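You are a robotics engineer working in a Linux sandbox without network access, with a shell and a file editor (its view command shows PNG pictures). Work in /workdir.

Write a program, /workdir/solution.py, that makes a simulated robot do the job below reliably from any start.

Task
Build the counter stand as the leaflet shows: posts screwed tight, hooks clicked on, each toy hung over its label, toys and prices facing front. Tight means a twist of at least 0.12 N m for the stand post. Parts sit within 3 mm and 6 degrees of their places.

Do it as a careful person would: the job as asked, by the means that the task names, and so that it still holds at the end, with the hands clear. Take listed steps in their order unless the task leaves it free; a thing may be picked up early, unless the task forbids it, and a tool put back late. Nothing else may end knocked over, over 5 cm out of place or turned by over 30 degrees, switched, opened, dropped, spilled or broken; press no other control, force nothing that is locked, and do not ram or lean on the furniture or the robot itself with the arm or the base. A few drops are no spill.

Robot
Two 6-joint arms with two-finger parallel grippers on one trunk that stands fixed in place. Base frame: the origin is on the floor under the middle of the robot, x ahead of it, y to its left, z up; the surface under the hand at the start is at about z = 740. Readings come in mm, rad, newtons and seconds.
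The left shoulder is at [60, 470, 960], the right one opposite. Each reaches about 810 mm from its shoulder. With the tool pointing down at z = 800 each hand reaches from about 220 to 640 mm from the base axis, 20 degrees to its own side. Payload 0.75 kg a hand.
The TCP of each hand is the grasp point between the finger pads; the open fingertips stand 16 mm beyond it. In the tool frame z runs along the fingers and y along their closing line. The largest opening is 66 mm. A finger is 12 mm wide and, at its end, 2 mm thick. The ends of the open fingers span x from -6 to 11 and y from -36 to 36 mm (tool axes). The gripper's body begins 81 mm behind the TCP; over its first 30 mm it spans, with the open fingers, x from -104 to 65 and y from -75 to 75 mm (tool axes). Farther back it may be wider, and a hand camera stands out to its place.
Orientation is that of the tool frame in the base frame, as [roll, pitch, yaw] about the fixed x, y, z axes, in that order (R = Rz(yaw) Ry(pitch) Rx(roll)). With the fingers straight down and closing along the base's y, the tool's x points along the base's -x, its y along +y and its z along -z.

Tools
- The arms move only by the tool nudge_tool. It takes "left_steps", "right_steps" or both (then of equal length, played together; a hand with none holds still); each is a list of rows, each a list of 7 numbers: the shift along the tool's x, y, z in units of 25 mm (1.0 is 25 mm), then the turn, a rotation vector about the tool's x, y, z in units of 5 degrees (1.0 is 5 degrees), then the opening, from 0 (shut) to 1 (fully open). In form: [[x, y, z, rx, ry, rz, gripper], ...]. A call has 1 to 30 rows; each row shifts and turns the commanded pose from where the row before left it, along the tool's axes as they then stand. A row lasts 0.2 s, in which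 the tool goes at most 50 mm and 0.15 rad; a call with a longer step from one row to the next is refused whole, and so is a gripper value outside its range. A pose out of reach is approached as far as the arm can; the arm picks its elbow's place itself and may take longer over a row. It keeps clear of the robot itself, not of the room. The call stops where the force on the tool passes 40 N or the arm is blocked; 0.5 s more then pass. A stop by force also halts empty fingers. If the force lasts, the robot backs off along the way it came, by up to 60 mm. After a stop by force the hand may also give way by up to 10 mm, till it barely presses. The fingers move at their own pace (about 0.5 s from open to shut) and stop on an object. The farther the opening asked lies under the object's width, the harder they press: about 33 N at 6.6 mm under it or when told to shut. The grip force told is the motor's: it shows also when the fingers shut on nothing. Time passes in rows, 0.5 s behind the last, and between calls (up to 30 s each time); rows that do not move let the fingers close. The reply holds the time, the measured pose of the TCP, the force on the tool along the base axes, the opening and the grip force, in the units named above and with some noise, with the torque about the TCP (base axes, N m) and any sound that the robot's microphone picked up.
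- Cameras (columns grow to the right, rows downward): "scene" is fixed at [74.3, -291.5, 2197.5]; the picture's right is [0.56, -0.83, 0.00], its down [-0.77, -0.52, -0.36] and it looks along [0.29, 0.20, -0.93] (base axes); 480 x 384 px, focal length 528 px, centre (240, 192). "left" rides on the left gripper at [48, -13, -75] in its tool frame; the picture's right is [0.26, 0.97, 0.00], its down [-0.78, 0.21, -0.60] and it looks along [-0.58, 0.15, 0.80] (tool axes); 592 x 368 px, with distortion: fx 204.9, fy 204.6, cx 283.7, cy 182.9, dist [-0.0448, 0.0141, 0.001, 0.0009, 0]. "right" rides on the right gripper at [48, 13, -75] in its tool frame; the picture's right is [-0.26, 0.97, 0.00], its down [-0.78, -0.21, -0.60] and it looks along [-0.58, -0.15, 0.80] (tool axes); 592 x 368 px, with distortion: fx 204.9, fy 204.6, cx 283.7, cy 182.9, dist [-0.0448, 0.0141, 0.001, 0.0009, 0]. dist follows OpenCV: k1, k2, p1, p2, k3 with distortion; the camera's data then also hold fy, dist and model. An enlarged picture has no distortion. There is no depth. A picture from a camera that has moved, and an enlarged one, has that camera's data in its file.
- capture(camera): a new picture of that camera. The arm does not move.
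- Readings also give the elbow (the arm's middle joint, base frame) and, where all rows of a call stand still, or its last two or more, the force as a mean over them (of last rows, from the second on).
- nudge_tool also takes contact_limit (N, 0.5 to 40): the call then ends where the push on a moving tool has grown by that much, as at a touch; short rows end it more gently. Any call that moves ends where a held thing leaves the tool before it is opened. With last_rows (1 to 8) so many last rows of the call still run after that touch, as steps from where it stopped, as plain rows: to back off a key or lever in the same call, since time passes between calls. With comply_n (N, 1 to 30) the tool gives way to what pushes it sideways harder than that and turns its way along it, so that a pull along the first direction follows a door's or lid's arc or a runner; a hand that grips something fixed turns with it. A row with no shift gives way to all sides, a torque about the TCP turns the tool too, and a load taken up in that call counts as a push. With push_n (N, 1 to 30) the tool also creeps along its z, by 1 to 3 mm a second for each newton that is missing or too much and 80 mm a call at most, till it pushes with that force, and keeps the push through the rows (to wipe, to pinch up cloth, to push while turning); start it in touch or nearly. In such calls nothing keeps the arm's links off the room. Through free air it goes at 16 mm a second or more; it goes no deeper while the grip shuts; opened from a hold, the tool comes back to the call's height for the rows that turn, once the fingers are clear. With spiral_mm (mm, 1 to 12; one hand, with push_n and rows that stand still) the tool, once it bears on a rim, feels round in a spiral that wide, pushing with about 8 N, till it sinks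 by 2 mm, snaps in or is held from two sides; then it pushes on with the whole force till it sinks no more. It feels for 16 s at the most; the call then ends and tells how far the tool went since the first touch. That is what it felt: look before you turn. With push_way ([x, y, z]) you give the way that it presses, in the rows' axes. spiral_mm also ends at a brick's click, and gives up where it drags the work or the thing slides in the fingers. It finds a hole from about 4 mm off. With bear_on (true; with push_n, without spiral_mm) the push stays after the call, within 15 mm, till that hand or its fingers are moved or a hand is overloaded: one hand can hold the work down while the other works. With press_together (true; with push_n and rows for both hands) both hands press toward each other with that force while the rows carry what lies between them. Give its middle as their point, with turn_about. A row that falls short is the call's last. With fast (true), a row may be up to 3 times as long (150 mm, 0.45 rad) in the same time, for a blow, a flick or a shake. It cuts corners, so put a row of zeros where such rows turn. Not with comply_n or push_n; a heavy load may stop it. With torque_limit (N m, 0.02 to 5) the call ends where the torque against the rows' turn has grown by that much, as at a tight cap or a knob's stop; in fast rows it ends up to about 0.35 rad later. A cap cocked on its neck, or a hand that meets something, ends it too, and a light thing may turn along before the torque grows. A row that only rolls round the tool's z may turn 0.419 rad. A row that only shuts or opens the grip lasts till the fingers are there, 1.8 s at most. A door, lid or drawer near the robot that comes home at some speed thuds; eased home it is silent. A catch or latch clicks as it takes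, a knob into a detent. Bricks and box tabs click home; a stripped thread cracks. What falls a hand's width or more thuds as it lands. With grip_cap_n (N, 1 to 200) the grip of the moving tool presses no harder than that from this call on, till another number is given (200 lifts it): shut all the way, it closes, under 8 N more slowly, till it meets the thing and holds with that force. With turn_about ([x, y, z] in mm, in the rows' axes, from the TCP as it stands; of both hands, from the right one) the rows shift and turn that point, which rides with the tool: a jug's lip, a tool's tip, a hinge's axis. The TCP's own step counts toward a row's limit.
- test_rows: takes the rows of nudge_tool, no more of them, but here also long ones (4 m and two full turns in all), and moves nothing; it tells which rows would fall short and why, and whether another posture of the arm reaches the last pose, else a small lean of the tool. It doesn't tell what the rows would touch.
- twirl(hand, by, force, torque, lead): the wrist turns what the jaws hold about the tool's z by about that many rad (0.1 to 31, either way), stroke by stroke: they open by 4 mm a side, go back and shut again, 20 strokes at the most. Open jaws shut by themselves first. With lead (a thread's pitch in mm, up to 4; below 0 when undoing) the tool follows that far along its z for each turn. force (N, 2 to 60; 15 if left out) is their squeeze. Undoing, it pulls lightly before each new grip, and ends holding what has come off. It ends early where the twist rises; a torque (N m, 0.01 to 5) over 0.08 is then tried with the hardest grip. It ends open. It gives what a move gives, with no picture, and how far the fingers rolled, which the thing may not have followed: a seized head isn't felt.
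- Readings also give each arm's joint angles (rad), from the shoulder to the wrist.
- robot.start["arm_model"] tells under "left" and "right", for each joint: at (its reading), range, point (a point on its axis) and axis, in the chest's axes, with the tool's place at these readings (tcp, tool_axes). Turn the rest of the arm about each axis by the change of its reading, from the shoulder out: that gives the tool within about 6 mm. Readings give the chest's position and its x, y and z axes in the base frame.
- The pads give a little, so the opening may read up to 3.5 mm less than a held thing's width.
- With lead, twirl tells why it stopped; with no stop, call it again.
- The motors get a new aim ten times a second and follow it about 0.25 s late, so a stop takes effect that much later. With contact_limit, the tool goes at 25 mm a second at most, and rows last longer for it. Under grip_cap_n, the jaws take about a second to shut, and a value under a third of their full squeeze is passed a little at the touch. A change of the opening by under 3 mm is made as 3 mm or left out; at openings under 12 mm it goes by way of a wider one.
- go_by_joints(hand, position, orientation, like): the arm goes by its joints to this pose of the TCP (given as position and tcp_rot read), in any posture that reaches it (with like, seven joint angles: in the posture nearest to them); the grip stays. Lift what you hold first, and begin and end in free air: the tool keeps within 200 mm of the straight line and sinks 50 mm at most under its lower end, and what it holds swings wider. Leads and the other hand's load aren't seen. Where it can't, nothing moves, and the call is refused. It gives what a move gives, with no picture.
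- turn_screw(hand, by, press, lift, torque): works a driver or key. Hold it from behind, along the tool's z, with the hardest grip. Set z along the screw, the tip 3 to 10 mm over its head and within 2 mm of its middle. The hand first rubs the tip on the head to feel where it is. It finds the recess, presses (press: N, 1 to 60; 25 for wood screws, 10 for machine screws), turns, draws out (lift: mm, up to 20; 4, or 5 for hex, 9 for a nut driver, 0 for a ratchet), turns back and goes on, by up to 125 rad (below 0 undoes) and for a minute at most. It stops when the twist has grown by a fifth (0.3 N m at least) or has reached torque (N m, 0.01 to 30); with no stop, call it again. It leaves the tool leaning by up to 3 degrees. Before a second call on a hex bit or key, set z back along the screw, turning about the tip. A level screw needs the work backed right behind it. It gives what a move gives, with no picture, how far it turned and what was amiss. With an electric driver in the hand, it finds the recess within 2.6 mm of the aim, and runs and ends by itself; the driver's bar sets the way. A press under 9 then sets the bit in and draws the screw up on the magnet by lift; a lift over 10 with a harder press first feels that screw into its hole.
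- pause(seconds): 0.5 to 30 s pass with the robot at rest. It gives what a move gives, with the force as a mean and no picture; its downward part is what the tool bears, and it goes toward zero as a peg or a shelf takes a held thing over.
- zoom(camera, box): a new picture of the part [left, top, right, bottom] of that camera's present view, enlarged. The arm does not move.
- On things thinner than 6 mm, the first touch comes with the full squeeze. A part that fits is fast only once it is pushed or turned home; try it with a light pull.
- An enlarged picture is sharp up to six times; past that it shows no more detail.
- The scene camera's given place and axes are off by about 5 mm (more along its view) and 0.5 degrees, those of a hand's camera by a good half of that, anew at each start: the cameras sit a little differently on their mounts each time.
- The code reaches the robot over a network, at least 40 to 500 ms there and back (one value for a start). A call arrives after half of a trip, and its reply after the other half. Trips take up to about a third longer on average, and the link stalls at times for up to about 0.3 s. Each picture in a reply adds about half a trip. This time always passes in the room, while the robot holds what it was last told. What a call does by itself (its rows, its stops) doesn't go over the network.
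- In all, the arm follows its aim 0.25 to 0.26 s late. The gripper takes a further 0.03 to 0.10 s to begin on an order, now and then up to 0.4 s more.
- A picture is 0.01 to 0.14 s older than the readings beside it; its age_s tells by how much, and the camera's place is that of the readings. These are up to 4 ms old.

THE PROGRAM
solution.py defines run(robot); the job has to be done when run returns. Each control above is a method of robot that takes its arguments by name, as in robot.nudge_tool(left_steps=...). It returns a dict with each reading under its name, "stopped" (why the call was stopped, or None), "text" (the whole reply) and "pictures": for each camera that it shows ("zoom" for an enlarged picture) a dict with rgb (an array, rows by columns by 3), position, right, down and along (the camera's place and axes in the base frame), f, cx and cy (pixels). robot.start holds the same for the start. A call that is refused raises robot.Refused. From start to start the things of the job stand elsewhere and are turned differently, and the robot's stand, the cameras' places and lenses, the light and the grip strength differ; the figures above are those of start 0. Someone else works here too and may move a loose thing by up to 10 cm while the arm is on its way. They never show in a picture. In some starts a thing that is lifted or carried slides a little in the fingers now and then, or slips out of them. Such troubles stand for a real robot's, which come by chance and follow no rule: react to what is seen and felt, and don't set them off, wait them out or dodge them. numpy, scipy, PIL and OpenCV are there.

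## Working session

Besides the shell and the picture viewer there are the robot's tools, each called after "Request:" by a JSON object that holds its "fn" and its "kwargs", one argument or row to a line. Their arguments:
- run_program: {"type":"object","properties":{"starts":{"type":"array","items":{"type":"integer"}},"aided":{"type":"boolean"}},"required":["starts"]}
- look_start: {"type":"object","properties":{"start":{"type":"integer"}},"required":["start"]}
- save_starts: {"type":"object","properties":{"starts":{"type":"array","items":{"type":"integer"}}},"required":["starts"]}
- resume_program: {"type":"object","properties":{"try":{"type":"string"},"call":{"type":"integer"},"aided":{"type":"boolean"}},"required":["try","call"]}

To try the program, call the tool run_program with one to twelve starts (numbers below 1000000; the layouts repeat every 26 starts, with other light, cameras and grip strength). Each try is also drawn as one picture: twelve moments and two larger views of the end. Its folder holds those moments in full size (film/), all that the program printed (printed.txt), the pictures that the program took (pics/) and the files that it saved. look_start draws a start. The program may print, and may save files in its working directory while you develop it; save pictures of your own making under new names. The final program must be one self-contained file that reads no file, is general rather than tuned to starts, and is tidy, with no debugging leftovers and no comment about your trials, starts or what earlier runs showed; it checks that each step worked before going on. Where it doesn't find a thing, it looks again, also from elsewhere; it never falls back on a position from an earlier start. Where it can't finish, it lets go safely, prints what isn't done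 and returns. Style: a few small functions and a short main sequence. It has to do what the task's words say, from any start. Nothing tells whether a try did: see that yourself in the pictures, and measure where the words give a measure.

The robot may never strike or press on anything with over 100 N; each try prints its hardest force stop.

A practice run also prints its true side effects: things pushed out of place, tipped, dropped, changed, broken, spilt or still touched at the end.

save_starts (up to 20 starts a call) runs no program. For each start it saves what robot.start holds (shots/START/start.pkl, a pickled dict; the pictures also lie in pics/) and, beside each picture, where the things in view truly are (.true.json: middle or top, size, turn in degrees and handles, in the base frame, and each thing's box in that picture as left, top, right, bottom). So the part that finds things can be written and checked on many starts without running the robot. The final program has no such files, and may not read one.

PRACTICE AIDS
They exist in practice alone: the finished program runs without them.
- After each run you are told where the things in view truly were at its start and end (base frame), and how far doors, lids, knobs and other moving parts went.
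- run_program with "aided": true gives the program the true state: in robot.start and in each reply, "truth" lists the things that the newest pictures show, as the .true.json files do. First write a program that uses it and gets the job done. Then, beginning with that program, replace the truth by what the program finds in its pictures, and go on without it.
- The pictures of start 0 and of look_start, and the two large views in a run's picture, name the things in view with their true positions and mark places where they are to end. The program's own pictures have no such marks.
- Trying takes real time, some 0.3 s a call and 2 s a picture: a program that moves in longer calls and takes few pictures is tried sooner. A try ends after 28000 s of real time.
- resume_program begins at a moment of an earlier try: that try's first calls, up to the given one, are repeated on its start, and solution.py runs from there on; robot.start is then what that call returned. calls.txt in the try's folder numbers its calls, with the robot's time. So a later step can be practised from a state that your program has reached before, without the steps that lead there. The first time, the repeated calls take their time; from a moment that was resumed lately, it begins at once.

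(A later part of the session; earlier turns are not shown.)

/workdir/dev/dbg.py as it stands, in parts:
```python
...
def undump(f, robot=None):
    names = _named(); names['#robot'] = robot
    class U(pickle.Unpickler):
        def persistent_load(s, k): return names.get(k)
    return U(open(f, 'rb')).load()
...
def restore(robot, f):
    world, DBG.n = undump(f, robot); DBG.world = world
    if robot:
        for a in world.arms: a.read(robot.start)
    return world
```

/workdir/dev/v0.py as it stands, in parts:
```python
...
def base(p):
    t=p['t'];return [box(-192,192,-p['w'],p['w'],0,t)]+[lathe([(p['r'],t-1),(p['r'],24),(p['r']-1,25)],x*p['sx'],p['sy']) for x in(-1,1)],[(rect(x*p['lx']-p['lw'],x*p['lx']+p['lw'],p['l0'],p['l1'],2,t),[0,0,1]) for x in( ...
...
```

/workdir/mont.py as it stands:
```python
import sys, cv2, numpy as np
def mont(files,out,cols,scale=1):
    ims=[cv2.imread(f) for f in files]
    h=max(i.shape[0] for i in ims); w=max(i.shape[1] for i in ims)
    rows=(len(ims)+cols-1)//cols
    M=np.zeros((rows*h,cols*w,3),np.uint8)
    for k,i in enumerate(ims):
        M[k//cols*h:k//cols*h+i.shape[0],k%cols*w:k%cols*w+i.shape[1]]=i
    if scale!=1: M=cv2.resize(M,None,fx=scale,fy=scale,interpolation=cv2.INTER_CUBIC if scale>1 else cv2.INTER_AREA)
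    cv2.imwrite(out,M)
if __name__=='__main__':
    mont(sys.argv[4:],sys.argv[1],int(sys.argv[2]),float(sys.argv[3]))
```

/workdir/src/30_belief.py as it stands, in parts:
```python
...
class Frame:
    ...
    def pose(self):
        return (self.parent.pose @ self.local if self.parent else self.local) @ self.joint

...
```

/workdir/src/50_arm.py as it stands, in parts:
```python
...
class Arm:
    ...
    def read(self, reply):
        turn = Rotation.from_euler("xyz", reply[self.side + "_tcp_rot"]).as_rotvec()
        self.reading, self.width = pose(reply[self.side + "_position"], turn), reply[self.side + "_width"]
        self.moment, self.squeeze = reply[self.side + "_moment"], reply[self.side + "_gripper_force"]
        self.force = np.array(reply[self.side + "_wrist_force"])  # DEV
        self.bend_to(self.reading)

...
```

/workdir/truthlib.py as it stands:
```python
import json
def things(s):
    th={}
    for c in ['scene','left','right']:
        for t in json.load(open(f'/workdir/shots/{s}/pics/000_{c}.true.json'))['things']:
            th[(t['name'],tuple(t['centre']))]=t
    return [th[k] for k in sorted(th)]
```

```bash
cd /workdir && cat src/85_* src/90_*; cat dev/dbg.py dev/x.py dev/e9.py tmp/h.py tmp/t7.py lg ed.py
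```

```text
# -------------------------------------------------------------------------------------- screwing, clicking, towing

THREAD = 3 * 2 * np.pi
BIT = 6 * DEG


def longest_swing(arm, post, width):
    """Tool poses, given from the base, of the longest clockwise swing round a post where it is so wide."""
    orbit = post.seat @ pose(turn=-np.arange(120)[:, None, None] * BIT * Z) @ POSTS.grips[0, POSTS.widths == width]
    tools, obstacles = post.host.pose @ orbit, arm.world.obstacles(arm, post, alone=True)
    fine = arm.effort([tools[:-1], tools[1:], tools[1:] @ BACK], obstacles, opening_for(width), 3) < np.inf
    runs = np.array(list(itertools.accumulate(fine, lambda run, good: (run + 1) * good, initial=0 * fine[0])))
    end, grip = np.unravel_index(runs.argmax(), runs.shape)
    return orbit[end + 1 - runs.max():end + 1, grip][:45]


def twist(world, post, width, angle, pace):
    """Turns a post where it is so wide, by at least that angle, and on till the fingers are felt to slip on it.

    The twist is felt after every `pace` bits of a swing. Returns how hard the fingers squeezed.
    """
    arm, swing = max(((arm, longest_swing(arm, post, width)) for arm in world.arms), key=lambda pair: len(pair[1]))
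    note('SWING', width, len(swing))  # DEV
    if len(swing) < 4:
        raise NoWay("no hand has room to turn the post")
    base, felt, pieces = world.base, [], np.array_split(np.arange(1, len(swing)), 1 + (len(swing) - 2) // pace)
    arm.other.park()
    reach_for(arm, base, swing[0], opening_for(width))
    for piece in itertools.cycle(pieces):
        if arm.opening:
            if felt and piece is pieces[0]:
                arm.follow(arm.solve(base.pose @ swing[::-1]))
            arm.settle(base.pose @ swing[piece[0] - 1], within=1.8)
            arm.grip(0)
        arm.follow(np.vstack([arm.goal, arm.solve(base.pose @ swing[piece])]), 25, free=False)
        felt.append(arm.moment[2])
        angle, squeeze, holds = angle - len(piece) * BIT, arm.squeeze, arm.width > width - 3.5
        note('FELT', round(angle / DEG), arm.width, felt[-1], np.mean(felt[-6:]).round(2))  # DEV
        if not holds or angle < 0 and sum(felt[-6:]) > 0.4 or angle < -100 * BIT * pace / 6:
            break
        if piece is pieces[-1] or arm.width < width - 1.6 or sum(felt[-3:]) > 0.2 or angle < 0:
            arm.grip(opening_for(width))
            base.loosen(NUDGE, post.pose)
            world.glimpse(base)
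    let_go(arm, width)
    if not (holds and sum(felt[-6:]) > 0.4):
        raise Mishap("the post does not get tight")
    return squeeze


def screw_tight(world, post):
    """Screws a post down by its shaft. Weak fingers slip there too soon, so they finish at its wider foot."""
    if twist(world, post, 20, 1.08 * THREAD, 6) < 26:
        twist(world, post, 28, 8 * BIT, 3)


def click_on(world, hook):
    """Pushes a hook's clip straight down with the shut fingertips, till it is heard to snap."""
    leans = pose(turn=box(*2 * [np.arange(-45, 46, 15) * DEG], [0]))[:, None]
    ways = np.vstack(pose(3 * Z) @ leans @ facing(0 * Z, -Z, compass(4)) @ pose((-3.5, 0, -15.5)))
    tools = hook.pose @ ways
    costs = np.array([arm.effort(drop_way(40, 7)[:, None] @ tools, world.obstacles(arm, alone=True), 0)
                      for arm in world.arms]) + 8 * tools[:, 2, 2]
    if costs.min() == np.inf:
        raise NoWay("no hand gets at the hook's clip")
    side, way = np.unravel_index(costs.argmin(), costs.shape)
    arm, way = world.arms[side], ways[way]
    arm.other.park()
    arm.grip(0)
    arm.travel(arm.solve(pose(40 * Z) @ hook.pose @ way))
    for force in (17, 22, 27):
        arm.settle(pose(10 * Z) @ hook.pose @ way, within=2)
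        world.look(arm.camera, hook.pose[:3, 3], 70, hook.host, hook)
        arm.settle(pose(6 * Z) @ hook.pose @ way)
        lever = levers(arm.poses(arm.joints), hook.pose[:3, 3])[0]
        arm.glide(hook.pose @ way, 5, free=False, push=-force * lever[:, 2] / STIFFNESS)
        note('PUSH', force, arm.force, 'snap' in world.heard)  # DEV
        arm.glide(pose(40 * Z) @ hook.pose @ way, free=False)
        if "snap" in world.heard:
            return
    raise Mishap("the hook does not click on")


def pull_of(stud, shift):
    """How the base, which rubs on the table, moves when it is pulled a little way by a stud."""
    turn = np.cross(stud, shift) / (stud @ stud + 170 ** 2)
    return screw(np.r_[shift - np.cross(turn, stud), turn])


HANDLES = box(STUDS, [42], [0])
PULLS = np.array([pull_of(stud, 25 * way) for way in compass(16) for stud in HANDLES])


def awkwardness(bases):
    """How far, in mm, poses of the base are from facing the robot within easy reach."""
    x, y, turn = bases[..., 0, 3], bases[..., 1, 3], np.arctan2(bases[..., 1, 1], bases[..., 0, 1])
    return norm([x - 465, (abs(y) - 70) / 3, 170 * turn], axis=0)


def plan_tow(world):
    """A row of PULLS that takes the base past all other things to a handier place, found by a beam search."""
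    things = [(body.shape, body.pose) for body in world.bodies[1:] if body.known and not body.parent]
    things += [(wall, np.eye(4)) for wall in WALLS]
    rim = Shape([box(both(192), both(68), (0, 4))]).balls(14)
    shoulders = np.array([arm.shoulder[:3, 3] for arm in world.arms])
    bases, costs, plans, seen = world.base.pose[None], np.zeros(1), np.zeros((1, 0), int), {}
    best = awkwardness(bases)[0] - 15, []
    for _ in range(60):
        old, pull = np.divmod(np.arange(len(bases) * len(PULLS)), len(PULLS))
        bases, plans = bases[old] @ PULLS[pull], np.c_[plans[old], pull]
        reach = norm(apply(bases, HANDLES)[np.arange(len(pull)), pull % 2, None] - shoulders, axis=2).min(1)
        costs = costs[old] + 2 + 4 * (plans[:, -2:].sum(1) % 2) + (reach - 700).clip(0) ** 2 / 100
        cells = (bases[:, :2, 1::2] / [0.08, 14]).round().astype(int)
        mark = object()
        kept = [k for k in np.argsort(costs + awkwardness(bases))[:3000]
                if costs[k] < best[0] and seen.setdefault(cells[k].tobytes(), (mark, k)) == (mark, k)][:600]
        if not kept:
            break
        gaps = clearance(moved(bases[kept], rim), things)
        bases, plans, costs = bases[kept], plans[kept], costs[kept] + 40 * np.exp(-gaps.clip(-20) / 4) + 999 * (gaps < -3)
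        totals = costs + awkwardness(bases) + 30 * np.exp(-gaps.clip(0) / 10)
        best = min(best, (totals.min(), plans[totals.argmin()].tolist()))
    return best[1]


def tow(world, pulls):
    """Takes the base by a stud, or by the post on it, and makes the first few of some pulls."""
    base, post = world.base, world.parts[pulls[0] % 2]
    pulls = list(itertools.takewhile(lambda pull: pull % 2 == pulls[0] % 2, pulls[:4]))
    places = apply(np.array(list(itertools.accumulate(PULLS[pulls], np.matmul, initial=base.pose))), post.seat[:3, 3])
    height, width = (50, 20) if post.parent is base else (8, 8)
    grips = np.array([grip for grip, _, _ in pinches(height * Z, Y, X, (30, 40, 50, 60), width, depth=width / 2 + 1)])
    grips = np.vstack(post.seat @ POST.turns[:, None] @ grips)
    tools = pose(places - places[0])[:, None] @ base.pose @ grips
    costs = np.array([arm.effort([tools[0] @ BACK, *tools, tools[-1] @ BACK], world.obstacles(arm, *world.stand, alone=True),
                                 opening_for(width), 4) for arm in world.arms]) + 3 * grips[:, 2, 2]
    note('TOW', pulls, costs.min().round(1), base.pose[:2, 3], round(turn_of(base.pose)[2] / DEG))  # DEV
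    if costs.min() == np.inf:
        raise NoWay("no hand gets at the base")
    side, grip = np.unravel_index(costs.argmin(), costs.shape)
    arm = world.arms[side]
    arm.other.park()
    reach_for(arm, base, grips[grip], opening_for(width + 4))
    arm.grip(0)
    for pull, shift in zip(pulls, np.diff(places, axis=0)):
        if arm.width > width - 3.5:
            arm.glide(pose(shift) @ arm.poses(arm.goal)[6], 8, free=False)
            base.relabel(PULLS[pull])
            base.loosen(scatter((2, 2, 0), (0, 0, 1.5)), base.pose @ post.seat)
    let_go(arm, width)
    locate_base(world)
# --------------------------------------------------------------------------------------------------------- the job

ORDER = [POSTS, BARS, HOOKS, CARDS, PRICES, HEADERS]
PATIENCE = 7


def lay_out(world):
    """Lists the things on the table, each part with its seat."""
    part = functools.partial(Part, world.belief)
    base = world.base = Body(world.belief, "base", BASE)
    posts = [part("post", POSTS, base, pose((x, 42, 12))) for x in STUDS]
    bar = part("bar", BARS, base, pose((0, 42, 154)), posts)
    hooks = [part("hook", HOOKS, bar, pose((x, -11.75, 22), 1.5 * DEG * X)) for x in SLOTS]
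    cards = [part("toy card", CARDS, hook, pose((0, -38, -13), 6 * DEG * X) @ pose(-47 * Z)) for hook in hooks]
    prices = [part("price holder", PRICES, hook, pose((0, -81.35, 13.2))) for hook in hooks]
    header = part("header", HEADERS, base, pose((0, 42, 208)), [*posts, bar])
    leaflet, *racks = Body(world.belief, "leaflet", LEAFLET), *(Body(world.belief, "rack", rack) for rack in RACKS)
    world.parts = [*posts, bar, *hooks, *cards, *prices, header]
    world.bodies = [base, leaflet, header, bar, *racks, *posts, *cards, *prices, *hooks]
    world.wanted.update(world.bodies)


def explore(world):
    for arm in world.arms:
        arm.glide(pose(max(1100 - arm.tool.pose[2, 3], 20) * Z) @ arm.tool.pose, free=False)
    locate_base(world)
    calibrate(world, 430, [(-0.3, 0.4, 1), (-0.7, 0.1, 1), (-0.3, 0.8, 1)])
    find(world, world.bodies[1:])


def place_base(world):
    """Tows the base till it faces the robot within easy reach, as far as there is room."""
    for _ in range(25):
        if not (pulls := plan_tow(world)):
            return
        attempt(world, tow, pulls)


def next_part(world):
    """The part whose turn it is. Each card is first given to the hook over its label."""
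    hooks, cards = ([part for part in world.parts if part.kind is kind] for kind in (HOOKS, CARDS))
    looks = [card.looks[0] * np.ones(len(hooks)) for card in cards]
    for card, slot in zip(cards, linear_sum_assignment(looks, maximize=True)[1]):
        card.host = hooks[slot]
    ready = [part for part in world.parts if not part.done and part.tries < PATIENCE
             and all(mate is world.base or mate.done for mate in part.mates)]
    return min(ready, default=None, key=lambda part: (
        not world.holder(part), ORDER.index(part.kind), part.tries // 3, world.bodies.index(part.host)))


def install(world, part):
    """Gets a part from wherever it is into its seat, and fastens it."""
    if part.parent is not part.host:
        if not (part.known or find(world, [part])):
            raise Mishap(f"the {part.name} is nowhere to be seen")
        arm = carry_to_seat(world.holder(part) or pick(world, part), part)
        world.heard = ""
        line_up(arm, part)
        slide_in(arm, part)
    check_seated(world, part)
    if part.kind is POSTS:
        screw_tight(world, part)
    if part.kind is HOOKS:
        click_on(world, part)
    part.put(part.host, part.seat, scatter((1, 0.3, 0.3), (1.5, 1, 1)) if part.kind is HOOKS else scatter(0.2, 0.15))
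    part.done = True


def attempt(world, step, *arguments):
    """Whether a step worked. If not, the empty hands draw back and what may have moved is no longer trusted."""
    try:
        step(world, *arguments)
        return True
    except Mishap as mishap:
        print("Mishap:", mishap)
        note('MISHAP', mishap, [arm.width for arm in world.arms])  # DEV
    for arm in world.arms:
        if (part := arm.held) and arm.width < max(part.kind.widths.min() - 3.5, 0.25):
            arm.held, part.known = None, min(map(part.offset, part.way())) < 15
            part.put(*((part.host, part.seat) if part.known else (None, part.pose)), scatter(2, 2))
    with contextlib.suppress(Mishap):
        for arm in sorted(world.arms, key=lambda arm: arm.held is not None):
            arm.park()
        locate_base(world)
    return False


def assemble(world):
    while part := next_part(world):
        checkpoint(world, str(DBG.n)); note('INSTALL', part.name, world.parts.index(part), part.tries)  # DEV
        part.tries += not attempt(world, install, part)
        if world.holder(part) and part.tries in (4, PATIENCE):
            attempt(world, lambda world: put_down(world.holder(part), part))


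def run(robot):
    world = World(robot)
    lay_out(world)
    if attempt(world, explore):
        place_base(world)
        attempt(world, calibrate, 240, [(-1, 0.2, 1), (-0.6, 1, 0.6), (-1, -0.3, 0.5), (0, 0, 1), (-1, 0.5, 0.4)])
        assemble(world)
        for part in [part for part in world.parts if part.done and part.kind in (CARDS, PRICES)]:
            attempt(world, check_seated, part)
        assemble(world)
    for arm in world.arms:
        attempt(world, lambda _: arm.park())
    missing = [part.name for part in world.parts if not part.done]
    print("Not done: " + ", ".join(missing) if missing else "The stand is built.")
# ---- development harness (appended by build.py)
import pickle, os, time, sys, types, io
np.set_printoptions(precision=2, suppress=True, linewidth=220)
cv2.setNumThreads(1)
class DBG: on = False; n = 0; t = 0; name = ''; k = 0; log = None; world = None
def note(*a):
    if DBG.log is None: DBG.log = open('log.txt', 'w'); os.makedirs('fits', exist_ok=True)
    print('[%d %.0fs c%.0f]' % (DBG.n, DBG.t, time.process_time()), *a, file=DBG.log, flush=True)
def draw(pic, items, screens=(), im=None):
    im = pic.rgb[:, :, ::-1].copy() if im is None else im
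    for shape, T, col in items:
        P, _ = pic.outline(shape, T, screens, 300)
        for u in pic.project(apply(T, P)): cv2.circle(im, (int(u[0] * 8), int(u[1] * 8)), 6, col, -1, cv2.LINE_AA, 3)
    return im
def _wrap(cls, name):
    def deco(f):
        old = getattr(cls, name); setattr(cls, name, lambda *a, **k: f(old, *a, **k))
    return deco
@_wrap(World, 'call')
def _(old, self, control, **a):
    DBG.world = self
    r = old(self, control, **a); DBG.n += 1; DBG.t = r.get('t', DBG.t); DBG.reply = r
    if 'truth' in r: DBG.truth = r['truth']
    extra = [l for l in r['text'].split('\n') if not l.startswith(('t:', 'left', 'right', 'chest'))]
    if control != 'zoom' and extra: note('  TEXT', extra)
    return r
@_wrap(World, 'measure')
def _(old, self, camera, picture, body, *a, **k):
    DBG.name = camera.name[0] + '_' + body.name.replace(' ', '_'); before = body.middle; DBG.on = True
    ok = old(self, camera, picture, body, *a, **k); f = DBG.fit; DBG.on = False
    note('  fit', DBG.name, 'ok' if ok else 'FAIL', 'share %.2f sur %.1f' % (f.share, f.surprise), 'inno', DBG.inno, 'at', body.middle.round(1))
    return ok
@_wrap(Picture, 'fit')
def _(old, self, shape, expected, cov, screens):
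    f = DBG.fit = old(self, shape, expected, cov, screens); DBG.k += 1
    if not DBG.on: return f
    if DBG.log is None: note('')
    m = pose(shape.middle); DBG.inno = (twist_of(inv(expected @ m) @ f.pose @ m) / [1, 1, 1, DEG, DEG, DEG]).round(1)
    im = draw(self, [(shape, expected, (0, 0, 255)), (shape, f.pose, (0, 255, 0))], screens)
    cv2.putText(im, '%d %s %.2f %.0f' % (DBG.n, DBG.name, f.share, f.surprise), (3, 14), 0, .5, (0, 255, 255), 1)
    cv2.imwrite('fits/%04d_%s.jpg' % (DBG.n, DBG.name), im)
    dump(dict(data=dict(rgb=self.rgb, f=self.focal, cx=self.centre[0] + .5, cy=self.centre[1] + .5), shape=shape, expected=expected, cov=cov, screens=screens, fit=f), 'fits/%04d_%s.pkl' % (DBG.n, DBG.name))
    return f
@_wrap(Arm, 'follow')
def _(old, self, path, *a, **k):
    t = DBG.t; old(self, path, *a, **k)
    note('    move', self.side[0], len(path), '%.1fs' % (DBG.t - t), 'tcp', self.tool.pose[:3, 3].round(1), 'miss', (self.tool.pose - self.poses(self.goal)[6])[:3, 3].round(1), 'dq', ((self.joints - self.goal) * 1e3).round(1), 'F', self.force, 'w', self.width)
def _named():
    G = globals(); out = {}
    for k, v in G.items():
        if isinstance(v, (Shape, type, types.FunctionType)) and (isinstance(v, Shape) or getattr(v, '__module__', None) == World.__module__): out[k] = v
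        elif type(v).__name__ == 'Kind': out[k] = v
        elif isinstance(v, list) and v and isinstance(v[0], Shape): out.update({'%s#%d' % (k, i): x for i, x in enumerate(v)})
    return out
def dump(obj, f):
    ids = {id(v): k for k, v in _named().items()}
    if DBG.world is not None: ids[id(DBG.world.robot)] = '#robot'
    ids.pop(id(None), 0)
    class P(pickle.Pickler):
        def persistent_id(s, o): return ids.get(id(o))
    with open(f, 'wb') as h: P(h).dump(obj)
def undump(f, robot=None):
    names = _named(); names['#robot'] = robot
    class U(pickle.Unpickler):
        def persistent_load(s, k): return names.get(k)
    return U(open(f, 'rb')).load()
def checkpoint(world, tag):
    note('CHECKPOINT', tag); dump((world, DBG.n), 'state_%s.pkl' % tag)
def restore(robot, f):
    world, DBG.n = undump(f, robot); DBG.world = world
    if robot:
        for a in world.arms: a.read(robot.start)
    return world
def shot(w, cam, c, r, name):
    p = w.snap(cam, np.array(c, float), r); cv2.imwrite('%s.png' % name, p.rgb[..., ::-1]); return p
def keep_plan(w, view):
    cv2.imwrite('plan%d.jpg' % DBG.n, view.rgb[..., ::-1]); l = view.light; view.light = None; dump((view, w), 'plan%d.pkl' % DBG.n); view.light = l
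def misfit(self):
    error = inv(self.host.pose @ self.seat @ self.kind.turns) @ self.pose
    error = error[norm(turn_of(error), axis=1).argmin()]
    return ((apply(self.pose, self.kind.spots) - apply(self.pose @ inv(error), self.kind.spots)) @ self.host.pose[:3, :3]).round(1).tolist(), (turn_of(error) / DEG).round(1).tolist()
def report(w):
    import re; sys.path.insert(0, '/workdir'); from truthlib import things
    T = things(int(re.search(r'start(\d+)', os.getcwd())[1]) % 26); off = w.base.middle - [t for t in T if 'base' in t['name']][0]['centre']
    for t in T:
        b = min(w.bodies, key=lambda b: norm(t['centre'] + off - b.middle) + 1e3 * (not b.known)); R = b.pose; e = b.middle - off - t['centre']
        dy = (np.arctan2(R[1, 0], R[0, 0]) / DEG - t['yaw'] + 180) % 360 - 180; dt = np.arccos(R[2, 2].clip(-1, 1)) / DEG - t['tilt']
        bad = norm(e) > 8 or abs(dt) > 6 or (abs(dy) > 8 and len(b.shape.turns) == 1) or ('card' in t['name'] and 'ybgp'[b.looks[0].argmax()] != t['name'][0])
        note('BADBODY' if bad else 'BODY', t['name'], t['centre'], b.name, e.round(), 'tilt', t['tilt'], round(dt), 'dyaw', round(dy))
    note('MISSING', [b.name for b in w.bodies if not b.known])
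def run(robot):
    w = World(robot); lay_out(w); explore(w); checkpoint(w, 'seen'); report(w)
import sys; sys.path.insert(0,'/workdir')
exec(open('/workdir/dev/sol.py').read()); exec(open('/workdir/dev/dbg.py').read()); exec(open('/workdir/dev/x.py').read())
import glob
def note(*a): print(*a)
def sheet(ims, cols, name):
    h=max(i.shape[0] for i in ims); w=max(i.shape[1] for i in ims); rows=-(-len(ims)//cols)
    S=np.zeros((rows*h,cols*w,3),'u1')
    for k,i in enumerate(ims): S[k//cols*h:k//cols*h+i.shape[0],k%cols*w:k%cols*w+i.shape[1]]=i if i.ndim==3 else i[...,None]
    cv2.imwrite(name,S)
exec(open('/workdir/tmp/h.py').read())
w=restore(None,'runs/029_start22/state_seen.pkl')
[setattr(b,'shape',POST_RACK) for b in w.bodies if b.shape is None]
t=time.time(); p=plan_tow(w); print(p,time.time()-t); T=w.base.pose
for k in p: T=T@PULLS[k]; print(k%2,T[:2,3].round(),round(turn_of(T)[2]/DEG),end='; ')
#!/bin/bash
# usage: lg RUN [regex] [width]
sed -E -e 's/ +/ /g; s/\[ /[/g; s/\. / /g; s/ \]/]/g; s/-0([] ])/0\1/g' /workdir/runs/$1*/log.txt | grep -E "${2:-.}" | cut -c1-${3:-170}
def sub(f, *pairs):
    import glob
    f = glob.glob('/workdir/src/%s*' % f)[0] if not f.startswith('/') else f
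    s = open(f).read()
    for a, b in zip(pairs[::2], pairs[1::2]):
        assert s.count(a) == 1, (s.count(a), a)
        s = s.replace(a, b)
    open(f, 'w').write(s)
```

```bash
cd /workdir && ./lg 030_start4 'CAND price|CONFIRM price|price_holder|BADBODY|MISSING|PRINT price' | head -60; echo; ./lg 030_start25 'CAND (price|leaf)|CONFIRM (price|leaf)|price_holder|BADBODY|MISSING|PRINT price' | head -70; ls runs/030_start4/*.jpg runs/030_start25/*.jpg
```

```text
[110 241s c36] CAND price holder 0.86 [0.84 0.84] [300 -291 749.]
[113 253s c37] PRINT price holder 0 [0.35]
[113 253s c37] fit r_price_holder ok share 0.82 sur 0.5 inno [-1.9 -4.4 4.5 0.1 -1.5 -0.5] at [299.6 -287.1 754]
[116 261s c37] PRINT price holder 0 [0.89]
[116 261s c37] fit r_price_holder ok share 0.91 sur 4.5 inno [4.2 0.9 -1.4 -0.3 -0.3 0] at [298.1 -289.2 753.4]
[116 261s c37] CONFIRM price holder True [298.11 -289.24 753.39]
[116 261s c37] CAND price holder 0.85 [0.69 0.69] [242 22 746.]
[120 274s c37] PRINT price holder 0 [0.89]
[120 274s c37] fit l_price_holder ok share 0.87 sur 0.7 inno [0.4 2.4 5.6 8.6 -6.4 1.2] at [239.5 22.2 751.2]
[122 280s c37] fit l_price_holder FAIL share 0.42 sur 1.2 inno [0.4 -0.9 0.3 0 -0.7 -0.7] at [239.5 22.2 751.2]
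[122 280s c37] CONFIRM price holder False [239.49 22.2 751.18]
[122 280s c38] CAND price holder 0.84 [0.83 0.83 0.83] [329 -486 752.]
[125 291s c38] PRINT price holder 1 [0.35]
[125 291s c38] fit r_price_holder ok share 0.83 sur 0.3 inno [-2.2 0 0.8 -3.8 4.6 2.3] at [327.6 -486.4 752.8]
[127 296s c38] PRINT price holder 0 [0.91]
[127 296s c38] fit r_price_holder ok share 0.77 sur 12.8 inno [-0.3 -1.5 -1.6 -2 3.3 -1.9] at [327.6 -485.4 751.1]
[127 296s c38] CONFIRM price holder True [327.65 -485.38 751.09]
[127 296s c39] CAND price holder 0.63 [0.29 0.31] [515 -324 768.]
[127 296s c39] CAND price holder 0.61 [0.28 0.31] [548 -459 766.]
[127 296s c39] CAND price holder 0.59 [0.34 0.47] [550 -450 745.]
[127 296s c39] CAND price holder 0.56 [0.41 0.41] [531 -459 744.]
[127 296s c40] CAND price holder 0.54 [0.52 0.53 0.34] [505 -405 754.]
[127 296s c40] CAND price holder 0.54 [0.26] [536 -378 746.]
[127 296s c40] CAND price holder 0.53 [0.26 0.31] [523 -440 756.]
[127 296s c41] CAND price holder 0.53 [0.21 0.24 0.41] [520 -360 729.]
[165 394s c60] CAND price holder 0.85 [0.7 0.69] [241 24 751.]
[168 407s c60] PRINT price holder 1 [0.88]
[168 407s c60] fit l_price_holder ok share 0.85 sur 0.3 inno [1.8 -0.5 1.4 -8.8 0.1 0] at [240.6 22.4 752]
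[170 412s c60] fit l_price_holder FAIL share 0.42 sur 0.1 inno [-0.1 0 -0.4 0 0.1 0.1] at [240.6 22.4 752]
[170 412s c60] CONFIRM price holder False [240.63 22.43 751.96]
[170 412s c60] CAND price holder 0.8 [0.77 0.76] [361 -405 752.]
[173 421s c61] PRINT price holder 1 [0.9]
[173 421s c61] fit r_price_holder ok share 0.86 sur 0.2 inno [-0.3 -1.3 -1.8 -0.1 -0.5 0.2] at [360.8 -404.3 750.3]
[175 426s c61] PRINT price holder 0 [0.35]
[175 426s c61] fit r_price_holder ok share 0.95 sur 0.3 inno [0.3 -0.3 0.6 -0.1 0.2 0.1] at [361 -404.4 750.6]
[175 426s c61] CONFIRM price holder True [360.99 -404.37 750.62]
[175 426s c61] CAND price holder 0.58 [0.27 0.36] [535 -377 748.]
[177 431s c61] PRINT price holder 1 [0.41]
[177 431s c61] fit r_price_holder ok share 0.66 sur 16.8 inno [4.1 -9.4 -21.6 27.2 3.6 -5.3] at [536 -385.8 727.4]
[179 436s c61] fit r_price_holder FAIL share 0.62 sur 5.8 inno [-1.3 -1 1 1.6 0.1 4.9] at [536 -385.8 727.4]
[179 436s c61] CONFIRM price holder False [535.96 -385.78 727.37]
[179 436s c62] CAND price holder 0.57 [0.26 0.27 0.31] [530 -421 758.]
[179 436s c62] CAND price holder 0.55 [0.33 0.23] [537 -400 746.]
[179 436s c62] CAND price holder 0.54 [0.52 0.2 0.46 0.17] [505 -405 754.]
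[181 442s c63] fit r_price_holder FAIL share 0.39 sur 0.5 inno [1.8 -2.4 1.5 -1.1 -6.9 3.5] at [522.1 -394.1 753]
[181 442s c63] CONFIRM price holder False [522.08 -394.12 752.95]
[181 442s c63] CAND price holder 0.54 [0.25 0.26] [537 -379 745.]
[181 442s c63] CAND price holder 0.53 [0.18 0.32] [525 -403 749.]
[181 442s c64] CAND price holder 0.52 [0.46 0.46] [582 -392 747.]
[183 446s c64] fit r_price_holder ok share 0.68 sur 26.8 inno [18.3 20.4 -35.7 22.6 -4.3 0.3] at [617.5 -401.7 726.9]
[186 455s c64] fit r_price_holder FAIL share 0.05 sur 0.3 inno [-1 -0.1 0.2 0 4.7 -0.1] at [617.5 -401.7 726.9]
[186 455s c64] CONFIRM price holder False [617.5 -401.73 726.85]
[186 455s c64] CAND price holder 0.5 [0.45 0.48 0.29] [535 -440 763.]
[188 459s c65] PRINT price holder 1 [0.35]
[188 459s c65] fit r_price_holder ok share 0.74 sur 16.5 inno [-15.6 27.4 19.3 -23.7 -13 -9] at [546.1 -459.4 735.1]
[190 465s c65] fit r_price_holder FAIL share 0.17 sur 0.1 inno [0.2 0 0.2 0.2 0 -0.1] at [546.1 -459.4 735.1]
[190 465s c65] CONFIRM price holder False [546.1 -459.38 735.11]
[190 465s c65] CAND price holder 0.45 [0.23 0.3 0.28 0.28] [328 275 723.]
[190 465s c65] CAND price holder 0.45 [0.42 0.4] [574 -353 744.]
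[193 474s c66] fit r_price_holder FAIL share 0.28 sur 0.3 inno [0.8 0.5 -4.5 -4.7 1 -0.9] at [578.4 -357.8 733.7]

[73 137s c30] CAND price holder 0.83 [0.85 0.85] [292 -177 752.]
[76 149s c30] PRINT price holder 1 [0.86]
[76 149s c30] fit r_price_holder ok share 0.89 sur 0.3 inno [2 2.2 -1.3 1.1 -1.1 1] at [290.8 -175.6 752.3]
[79 161s c30] PRINT price holder 0 [0.35]
[79 161s c30] fit r_price_holder ok share 0.88 sur 3.7 inno [1.2 0.1 -0.5 1.2 -1.2 -0.9] at [291.1 -175.8 752.8]
[79 161s c30] CONFIRM price holder True [291.08 -175.78 752.79]
[79 161s c30] CAND price holder 0.79 [0.74 0.74] [832 196 757.]
[84 180s c31] fit l_price_holder FAIL share 0.00 sur 0.0 inno [0 0 0 0 0 0.] at [832 196.1 756.9]
[84 180s c31] CONFIRM price holder False [832.05 196.15 756.94]
[84 180s c31] CAND price holder 0.78 [0.78 0.77] [285 -332 753.]
[88 194s c31] PRINT price holder 0 [0.35]
[88 194s c31] fit r_price_holder ok share 0.92 sur 0.2 inno [0.9 -0.8 -1.4 -0.4 1.7 -0.9] at [285.2 -330 752.6]
[91 204s c32] PRINT price holder 0 [0.91]
[91 204s c32] fit r_price_holder ok share 0.98 sur 4.4 inno [0.5 0.6 0.9 -0.5 -1.5 0.9] at [284.6 -330 753.4]
[91 204s c32] CONFIRM price holder True [284.56 -330.01 753.45]
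[91 204s c32] CAND price holder 0.72 [0.32] [792 314 753.]
[91 204s c32] CAND price holder 0.69 [0.54 0.22] [765 318 752.]
[95 220s c32] fit l_price_holder FAIL share 0.00 sur 0.0 inno [0 0 0 0 0 0.] at [765.1 317.6 752.4]
[95 220s c32] CONFIRM price holder False [765.05 317.56 752.38]
[95 220s c33] CAND price holder 0.69 [0.62] [835 293 754.]
[95 220s c33] CONFIRM price holder False [765.05 317.56 752.38]
[95 220s c33] CAND price holder 0.67 [0.64 0.65] [354 -196 754.]
[98 231s c33] PRINT price holder 0 [0.89]
[98 231s c33] fit r_price_holder ok share 0.88 sur 0.5 inno [2.8 0.1 1.5 0 0 0.1] at [356.1 -196.7 754.5]
[100 236s c33] fit r_price_holder ok share 0.95 sur 1.5 inno [-2.1 -0.3 -1.1 -0.4 0 -0.2] at [354.8 -196.5 753.7]
[100 236s c33] CONFIRM price holder True [354.76 -196.47 753.73]
[100 236s c33] CAND price holder 0.55 [0.56] [756 322 752.]
[101 240s c33] CONFIRM price holder False [0 0 13.]
[101 240s c41] CAND leaflet 0.28 [0.13 0.12 0.13] [520 217 869.]
[101 240s c42] CAND leaflet 0.27 [0.2 0.16 0.09] [676 131 869.]
[103 253s c42] CONFIRM leaflet False [675.87 131.48 869]
[103 253s c42] CAND leaflet 0.26 [0.16] [410 176 869.]
[103 253s c43] CAND leaflet 0.26 [0.16 0.15 0.15 0.13 0.15 0.14] [704 -442 869.]
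[103 253s c44] CAND leaflet 0.26 [0.17 0.15 0.12 0.14] [198 429 869.]
[103 253s c44] CAND leaflet 0.26 [0.12 0.15 0.16] [747 -101 869.]
[103 253s c44] CAND leaflet 0.26 [0.13 0.13 0.08] [446 394 869.]
[103 253s c45] CAND leaflet 0.25 [0.18 0.12] [438 57 869.]
[103 253s c45] CAND leaflet 0.25 [0.16 0.16 0.18 0.17 0.15 0.16] [741 -318 869.]
[103 253s c46] CAND leaflet 0.24 [0.16 0.14 0.14 0.13] [831 -392 869.]
[103 253s c47] CAND leaflet 0.24 [0.15 0.15 0.15 0.14 0.14 0.13] [786 -580 869.]
[103 253s c47] CAND leaflet 0.24 [0.15 0.14 0.11 0.12 0.12] [326 431 869.]
[103 253s c48] CAND leaflet 0.24 [0.15 0.16 0.13 0.13] [619 -363 869.]
[103 253s c48] CAND leaflet 0.24 [0.16 0.15 0.15 0.14 0.13 0.14] [567 -225 869.]
[103 253s c49] CAND leaflet 0.24 [0.14 0.12 0.14 0.12] [355 311 869.]
[103 253s c49] CAND leaflet 0.24 [0.14 0.13 0.14] [680 -578 869.]
[103 253s c50] CAND leaflet 0.23 [0.13 0.13 0.15 0.14] [639 -77 869.]
[103 253s c50] CAND leaflet 0.23 [0.15 0.13 0.09] [489 -275 869.]
[103 253s c51] CAND leaflet 0.23 [0.15 0.14 0.14 0.13 0.15 0.15] [675 -265 869.]
[103 253s c51] CAND leaflet 0.23 [0.15 0.13 0.14 0.14 0.12 0.14] [517 -32 869.]
[173 478s c81] CAND price holder 0.79 [0.75 0.75] [832 196 757.]
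[175 489s c81] CONFIRM price holder False [0 0 13.]
[175 489s c81] CAND price holder 0.44 [0.55 0.35 0.21] [353 612 738.]
[177 495s c81] fit l_price_holder FAIL share 0.60 sur 5.7 inno [6.5 -9.9 -4.2 -36.9 -0.7 -4.2] at [327.5 613.4 762.4]
[177 495s c81] CONFIRM price holder False [327.55 613.42 762.41]
[177 495s c82] CAND price holder 0.41 [0.26 0.23 0.36 0.28] [602 417 754.]
[179 500s c82] PRINT price holder 1 [0.35]
[179 500s c82] fit l_price_holder ok share 0.71 sur 0.4 inno [4.6 2.4 -0.6 2.4 -1.7 -0.1] at [613.4 405.3 749.3]
[181 505s c82] fit l_price_holder FAIL share 0.60 sur 2.5 inno [-0.6 0.6 -0.1 0.7 -1.7 2.8] at [613.4 405.3 749.3]
[181 505s c82] CONFIRM price holder False [613.39 405.31 749.31]
[181 505s c83] CAND price holder 0.41 [0.28 0.47] [358 633 752.]
[183 510s c83] fit l_price_holder ok share 0.63 sur 4.2 inno [5.3 -4.4 4.8 -3 -1.2 -3.4] at [355.8 637.6 758.7]
[185 514s c83] fit l_price_holder FAIL share 0.32 sur 6.5 inno [-2.5 -1.3 -14.2 0.8 0.4 -0.1] at [355.8 637.6 758.7]
[185 514s c83] CONFIRM price holder False [355.75 637.6 758.69]
[185 514s c84] CAND price holder 0.4 [0.25 0.28 0.28 0.29 0.36 0.28] [732 -536 744.]
[188 527s c84] fit r_price_holder ok share 0.68 sur 29.4 inno [-0.5 -50.3 -11.4 -10.9 -34.4 -43] at [706.8 -491.8 752.9]
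[188 527s c84] CONFIRM price holder False [706.81 -491.83 752.89]
[188 527s c85] CAND price holder 0.39 [0.33 0.29 0.23 0.23 0.23] [450 304 749.]
[188 527s c85] CAND price holder 0.39 [0.23 0.23] [482 457 741.]
[188 527s c85] CAND price holder 0.38 [0.27 0.27] [710 -508 760.]
[188 527s c85] CAND price holder 0.38 [0.25] [449 334 766.]
runs/030_start25/plan206.jpg
runs/030_start25/plan21.jpg
runs/030_start25/plan241.jpg
runs/030_start25/plan271.jpg
runs/030_start25/plan285.jpg
runs/030_start25/plan295.jpg
runs/030_start25/plan306.jpg
runs/030_start25/plan313.jpg
runs/030_start25/plan319.jpg
runs/030_start25/plan57.jpg
runs/030_start4/plan21.jpg
runs/030_start4/plan211.jpg
runs/030_start4/plan58.jpg
```

```bash
cd /workdir && python mont.py tmp/m.png 3 1 runs/030_start4/fits/0120*.jpg runs/030_start4/fits/0122*.jpg runs/030_start4/fits/0170*.jpg runs/030_start25/fits/0084*.jpg runs/030_start25/fits/0095*.jpg shots/25/pics/*scene.png; python mont.py tmp/m2.png 2 0.6 runs/030_start25/plan57.jpg runs/030_start4/plan58.jpg
```

```text
(no output)
```

View /workdir/tmp/m.png

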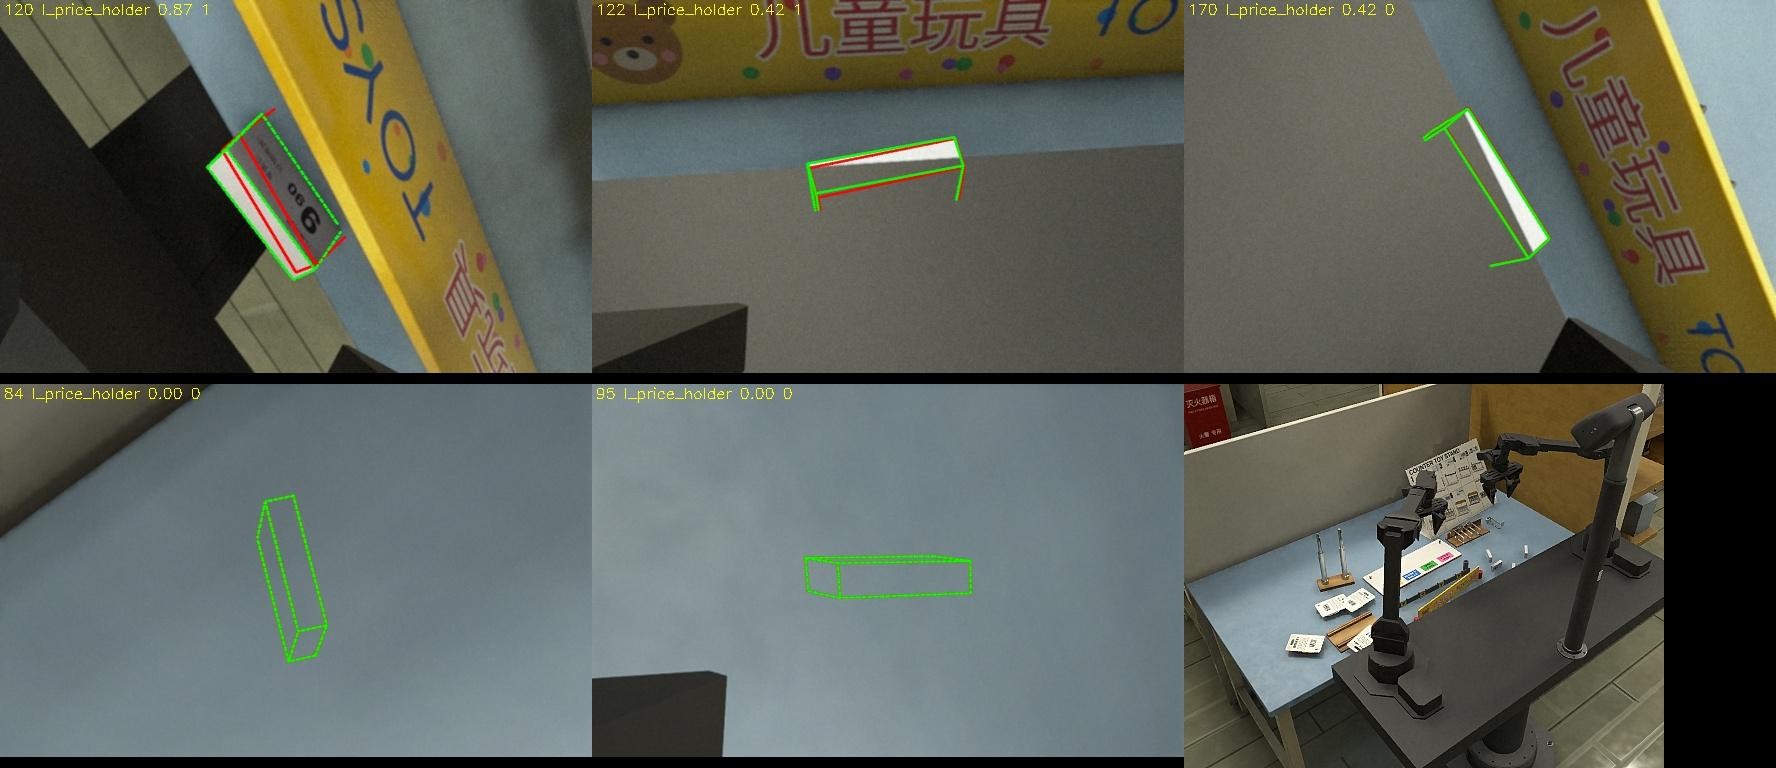

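View /workdir/tmp/m2.png

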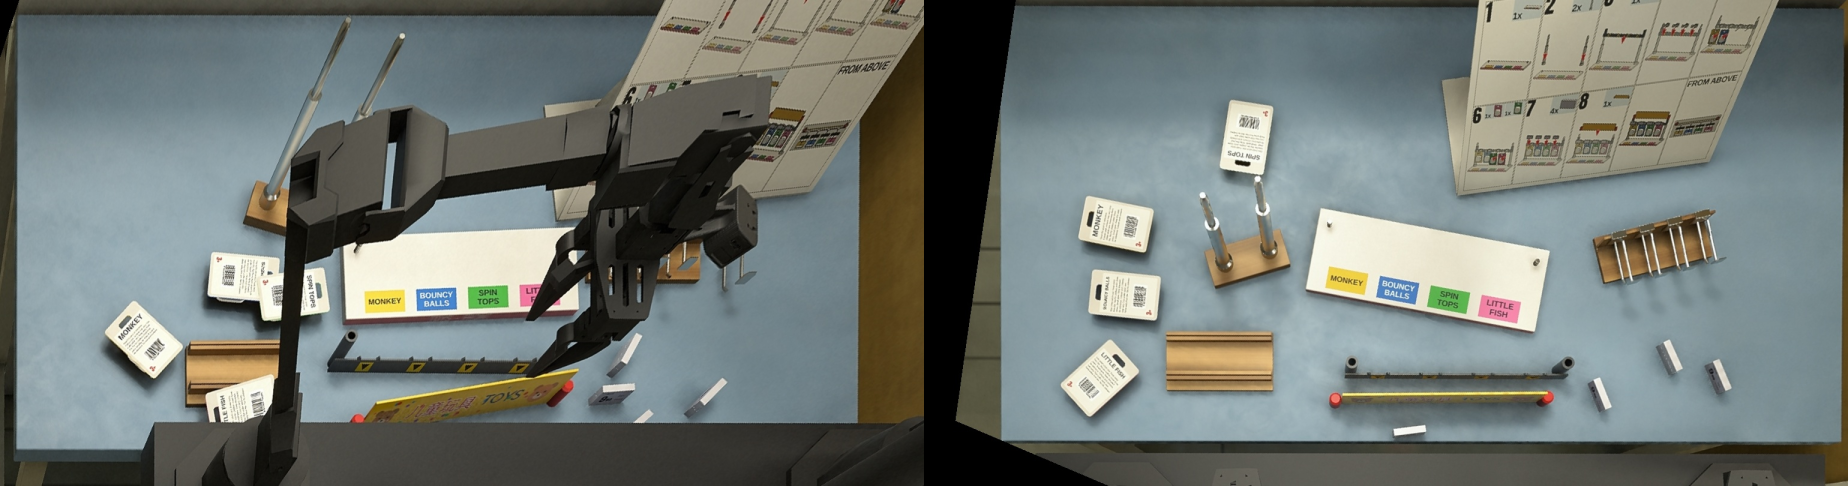

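```bash
cd /workdir && cat > tmp/t8.py <<'E'
exec(open('/workdir/tmp/h.py').read())
A=[];b=[]
for d in sorted(glob.glob('runs/030_*')):
    f=sorted(glob.glob(d+'/plan*.pkl'),key=lambda s:int(s.split('plan')[1][:-4]))[1]
    v,w=undump(f)
    eye=v.pose[:3,3]; g=v.rgb.astype(float)
    out=[]
    for y in (-330,-100,200,330):
        col=int(830-y); p=g[:,col-25:col+25].mean(1)
        gr=norm(np.diff(np.log(p+8),axis=0),axis=1); gr[:680]=0
        pk=[k for k in range(681,len(gr)-1) if gr[k]>gr[k-1] and gr[k]>=gr[k+1] and gr[k]>0.12]
        out.append([960-k-.5 for k in pk])
    print(d,eye.round(),out)
E
python tmp/t8.py
```

```text
runs/030_start0 [  71. -292. 2204.] [[260.5, 256.5], [260.5, 184.5], [262.5, 259.5, 186.5], [262.5]]
runs/030_start1 [  59. -295. 2201.] [[], [193.5, 187.5], [188.5], [275.5, 188.5]]
runs/030_start10 [ 243. -216. 1922.] [[259.5, 189.5, 186.5, 184.5, 181.5, 173.5, 169.5], [258.5, 230.5, 228.5, 216.5, 182.5, 175.5, 173.5, 169.5], [278.5, 268.5, 258.5, 248.5, 188.5, 185.5, 183.5, 180.5, 172.5, 168.5], [258.5, 188.5, 185.5, 183.5, 180.5, 172.5, 168.5]]
runs/030_start11 [  63. -197. 2259.] [[219.5, 217.5], [271.5, 220.5, 218.5, 195.5], [222.5, 220.5, 197.5], [223.5, 198.5]]
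runs/030_start12 [  36.  236. 2270.] [[183.5], [183.5], [269.5, 225.5, 220.5, 213.5], [278.5, 229.5, 223.5, 221.5, 215.5, 213.5, 199.5, 197.5, 182.5]]
runs/030_start2 [  34. -630. 1545.] [[271.5, 260.5, 256.5, 239.5, 196.5, 189.5, 187.5], [261.5, 254.5, 197.5, 170.5], [261.5, 254.5, 227.5, 206.5, 202.5, 197.5, 187.5, 183.5, 164.5], [261.5, 254.5, 166.5]]
runs/030_start25 [-799. 1016. 2006.] [[255.5], [255.5, 253.5], [261.5, 258.5, 256.5], [256.5]]
runs/030_start3 [ -58. -551. 2078.] [[207.5, 202.5, 191.5, 166.5], [215.5, 206.5, 177.5, 167.5], [205.5, 201.5, 190.5], [205.5, 200.5, 189.5]]
runs/030_start4 [  32.  170. 1901.] [[223.5, 219.5, 204.5], [224.5, 220.5, 204.5], [224.5, 220.5, 205.5], [224.5, 220.5, 205.5, 152.5]]
runs/030_start6 [  17.  -25. 2312.] [[265.5, 261.5, 161.5], [265.5, 261.5, 192.5], [277.5, 275.5, 269.5, 265.5, 192.5], [274.5, 266.5, 245.5, 192.5]]
runs/030_start7 [ 250.  277. 1840.] [[207.5, 187.5, 185.5, 172.5], [275.5, 270.5, 209.5, 173.5, 168.5], [255.5, 209.5, 207.5, 174.5, 169.5], [210.5, 169.5]]
runs/030_start8 [ 168. -677. 1643.] [[264.5, 204.5], [265.5, 263.5], [246.5, 184.5], [267.5, 265.5, 184.5]]
```

```bash
cd /workdir && cat > tmp/t8.py <<'E'
exec(open('/workdir/tmp/h.py').read())
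from truthlib import things
for d in sorted(glob.glob('runs/030_*')):
    w=restore(None,d+'/state_seen.pkl'); s=int(d.split('start')[1])
    off=w.base.middle-[t for t in things(s) if 'base' in t['name']][0]['centre']
    print(s,off.round(1),[(a.links[0].local-a.shoulder)[:3,3].round(1) for a in w.arms],[np.sqrt(np.diag(w.belief.cov[a.links[0].rows,a.links[0].rows]))[:3].round(1) for a in w.arms][0], 'table z', round(w.base.pose[2,3],1))
E
python tmp/t8.py
```

```text
0 [ 4.8 -4.1  0.5] [array([ 0.4, -2. , -0.4]), array([ 2.7, -0.5, -1.1])] [1.6 1.7 2.2] table z 740.0
1 [6.8 2.3 0.4] [array([-5.1,  1.9, -0.8]), array([ 6.6,  0.6, -0. ])] [1.7 1.8 2.4] table z 739.9
10 [ 0.5 -5.1  0.4] [array([-4.9, -3.5,  0.7]), array([ 4.1, -5.9,  1.1])] [1.7 1.6 2.1] table z 739.9
11 [15.3 -3.5  0.4] [array([11.4,  1.2, -1.1]), array([ 9.6, -1.1,  1.3])] [1.5 1.5 2.1] table z 739.9
12 [0.5 4.5 0.5] [array([-7.9,  2. ,  4.9]), array([-1.2,  0.2, -2.1])] [1.6 1.5 1.8] table z 740.0
2 [ 4.8 -2.2  0.5] [array([ 5.2, -4.4, -0.5]), array([ 4.6, -3.7,  3. ])] [1.6 1.6 2.3] table z 740.0
25 [4.7 0.7 0.5] [array([5.5, 1.3, 2.4]), array([0.3, 0.8, 0.7])] [1.4 1.4 2. ] table z 740.0
3 [0.3 1.7 0.4] [array([-7. ,  1.2, -2.3]), array([-5. ,  2.1, -0.5])] [1.6 1.6 2.1] table z 739.9
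4 [17.2 -1.1  0.5] [array([10.3, -2.8, -1.7]), array([14.9, -1.5, -2.3])] [1.5 1.5 2. ] table z 740.0
6 [ 8.8 -1.4  0.5] [array([ 2.4, -1.9, -2.4]), array([ 7.1, -0.2, -0.4])] [1.6 1.6 2.3] table z 740.0
7 [ 2.  -0.7  0.4] [array([4.7, 0.3, 0.2]), array([ 2.7, -2.3,  3.7])] [1.7 1.7 2.3] table z 739.9
8 [ 8.5 -3.6  0.5] [array([-1.9,  0.3, -2.2]), array([ 7.2, -7.9,  1.3])] [1.6 1.7 2.3] table z 740.0
```

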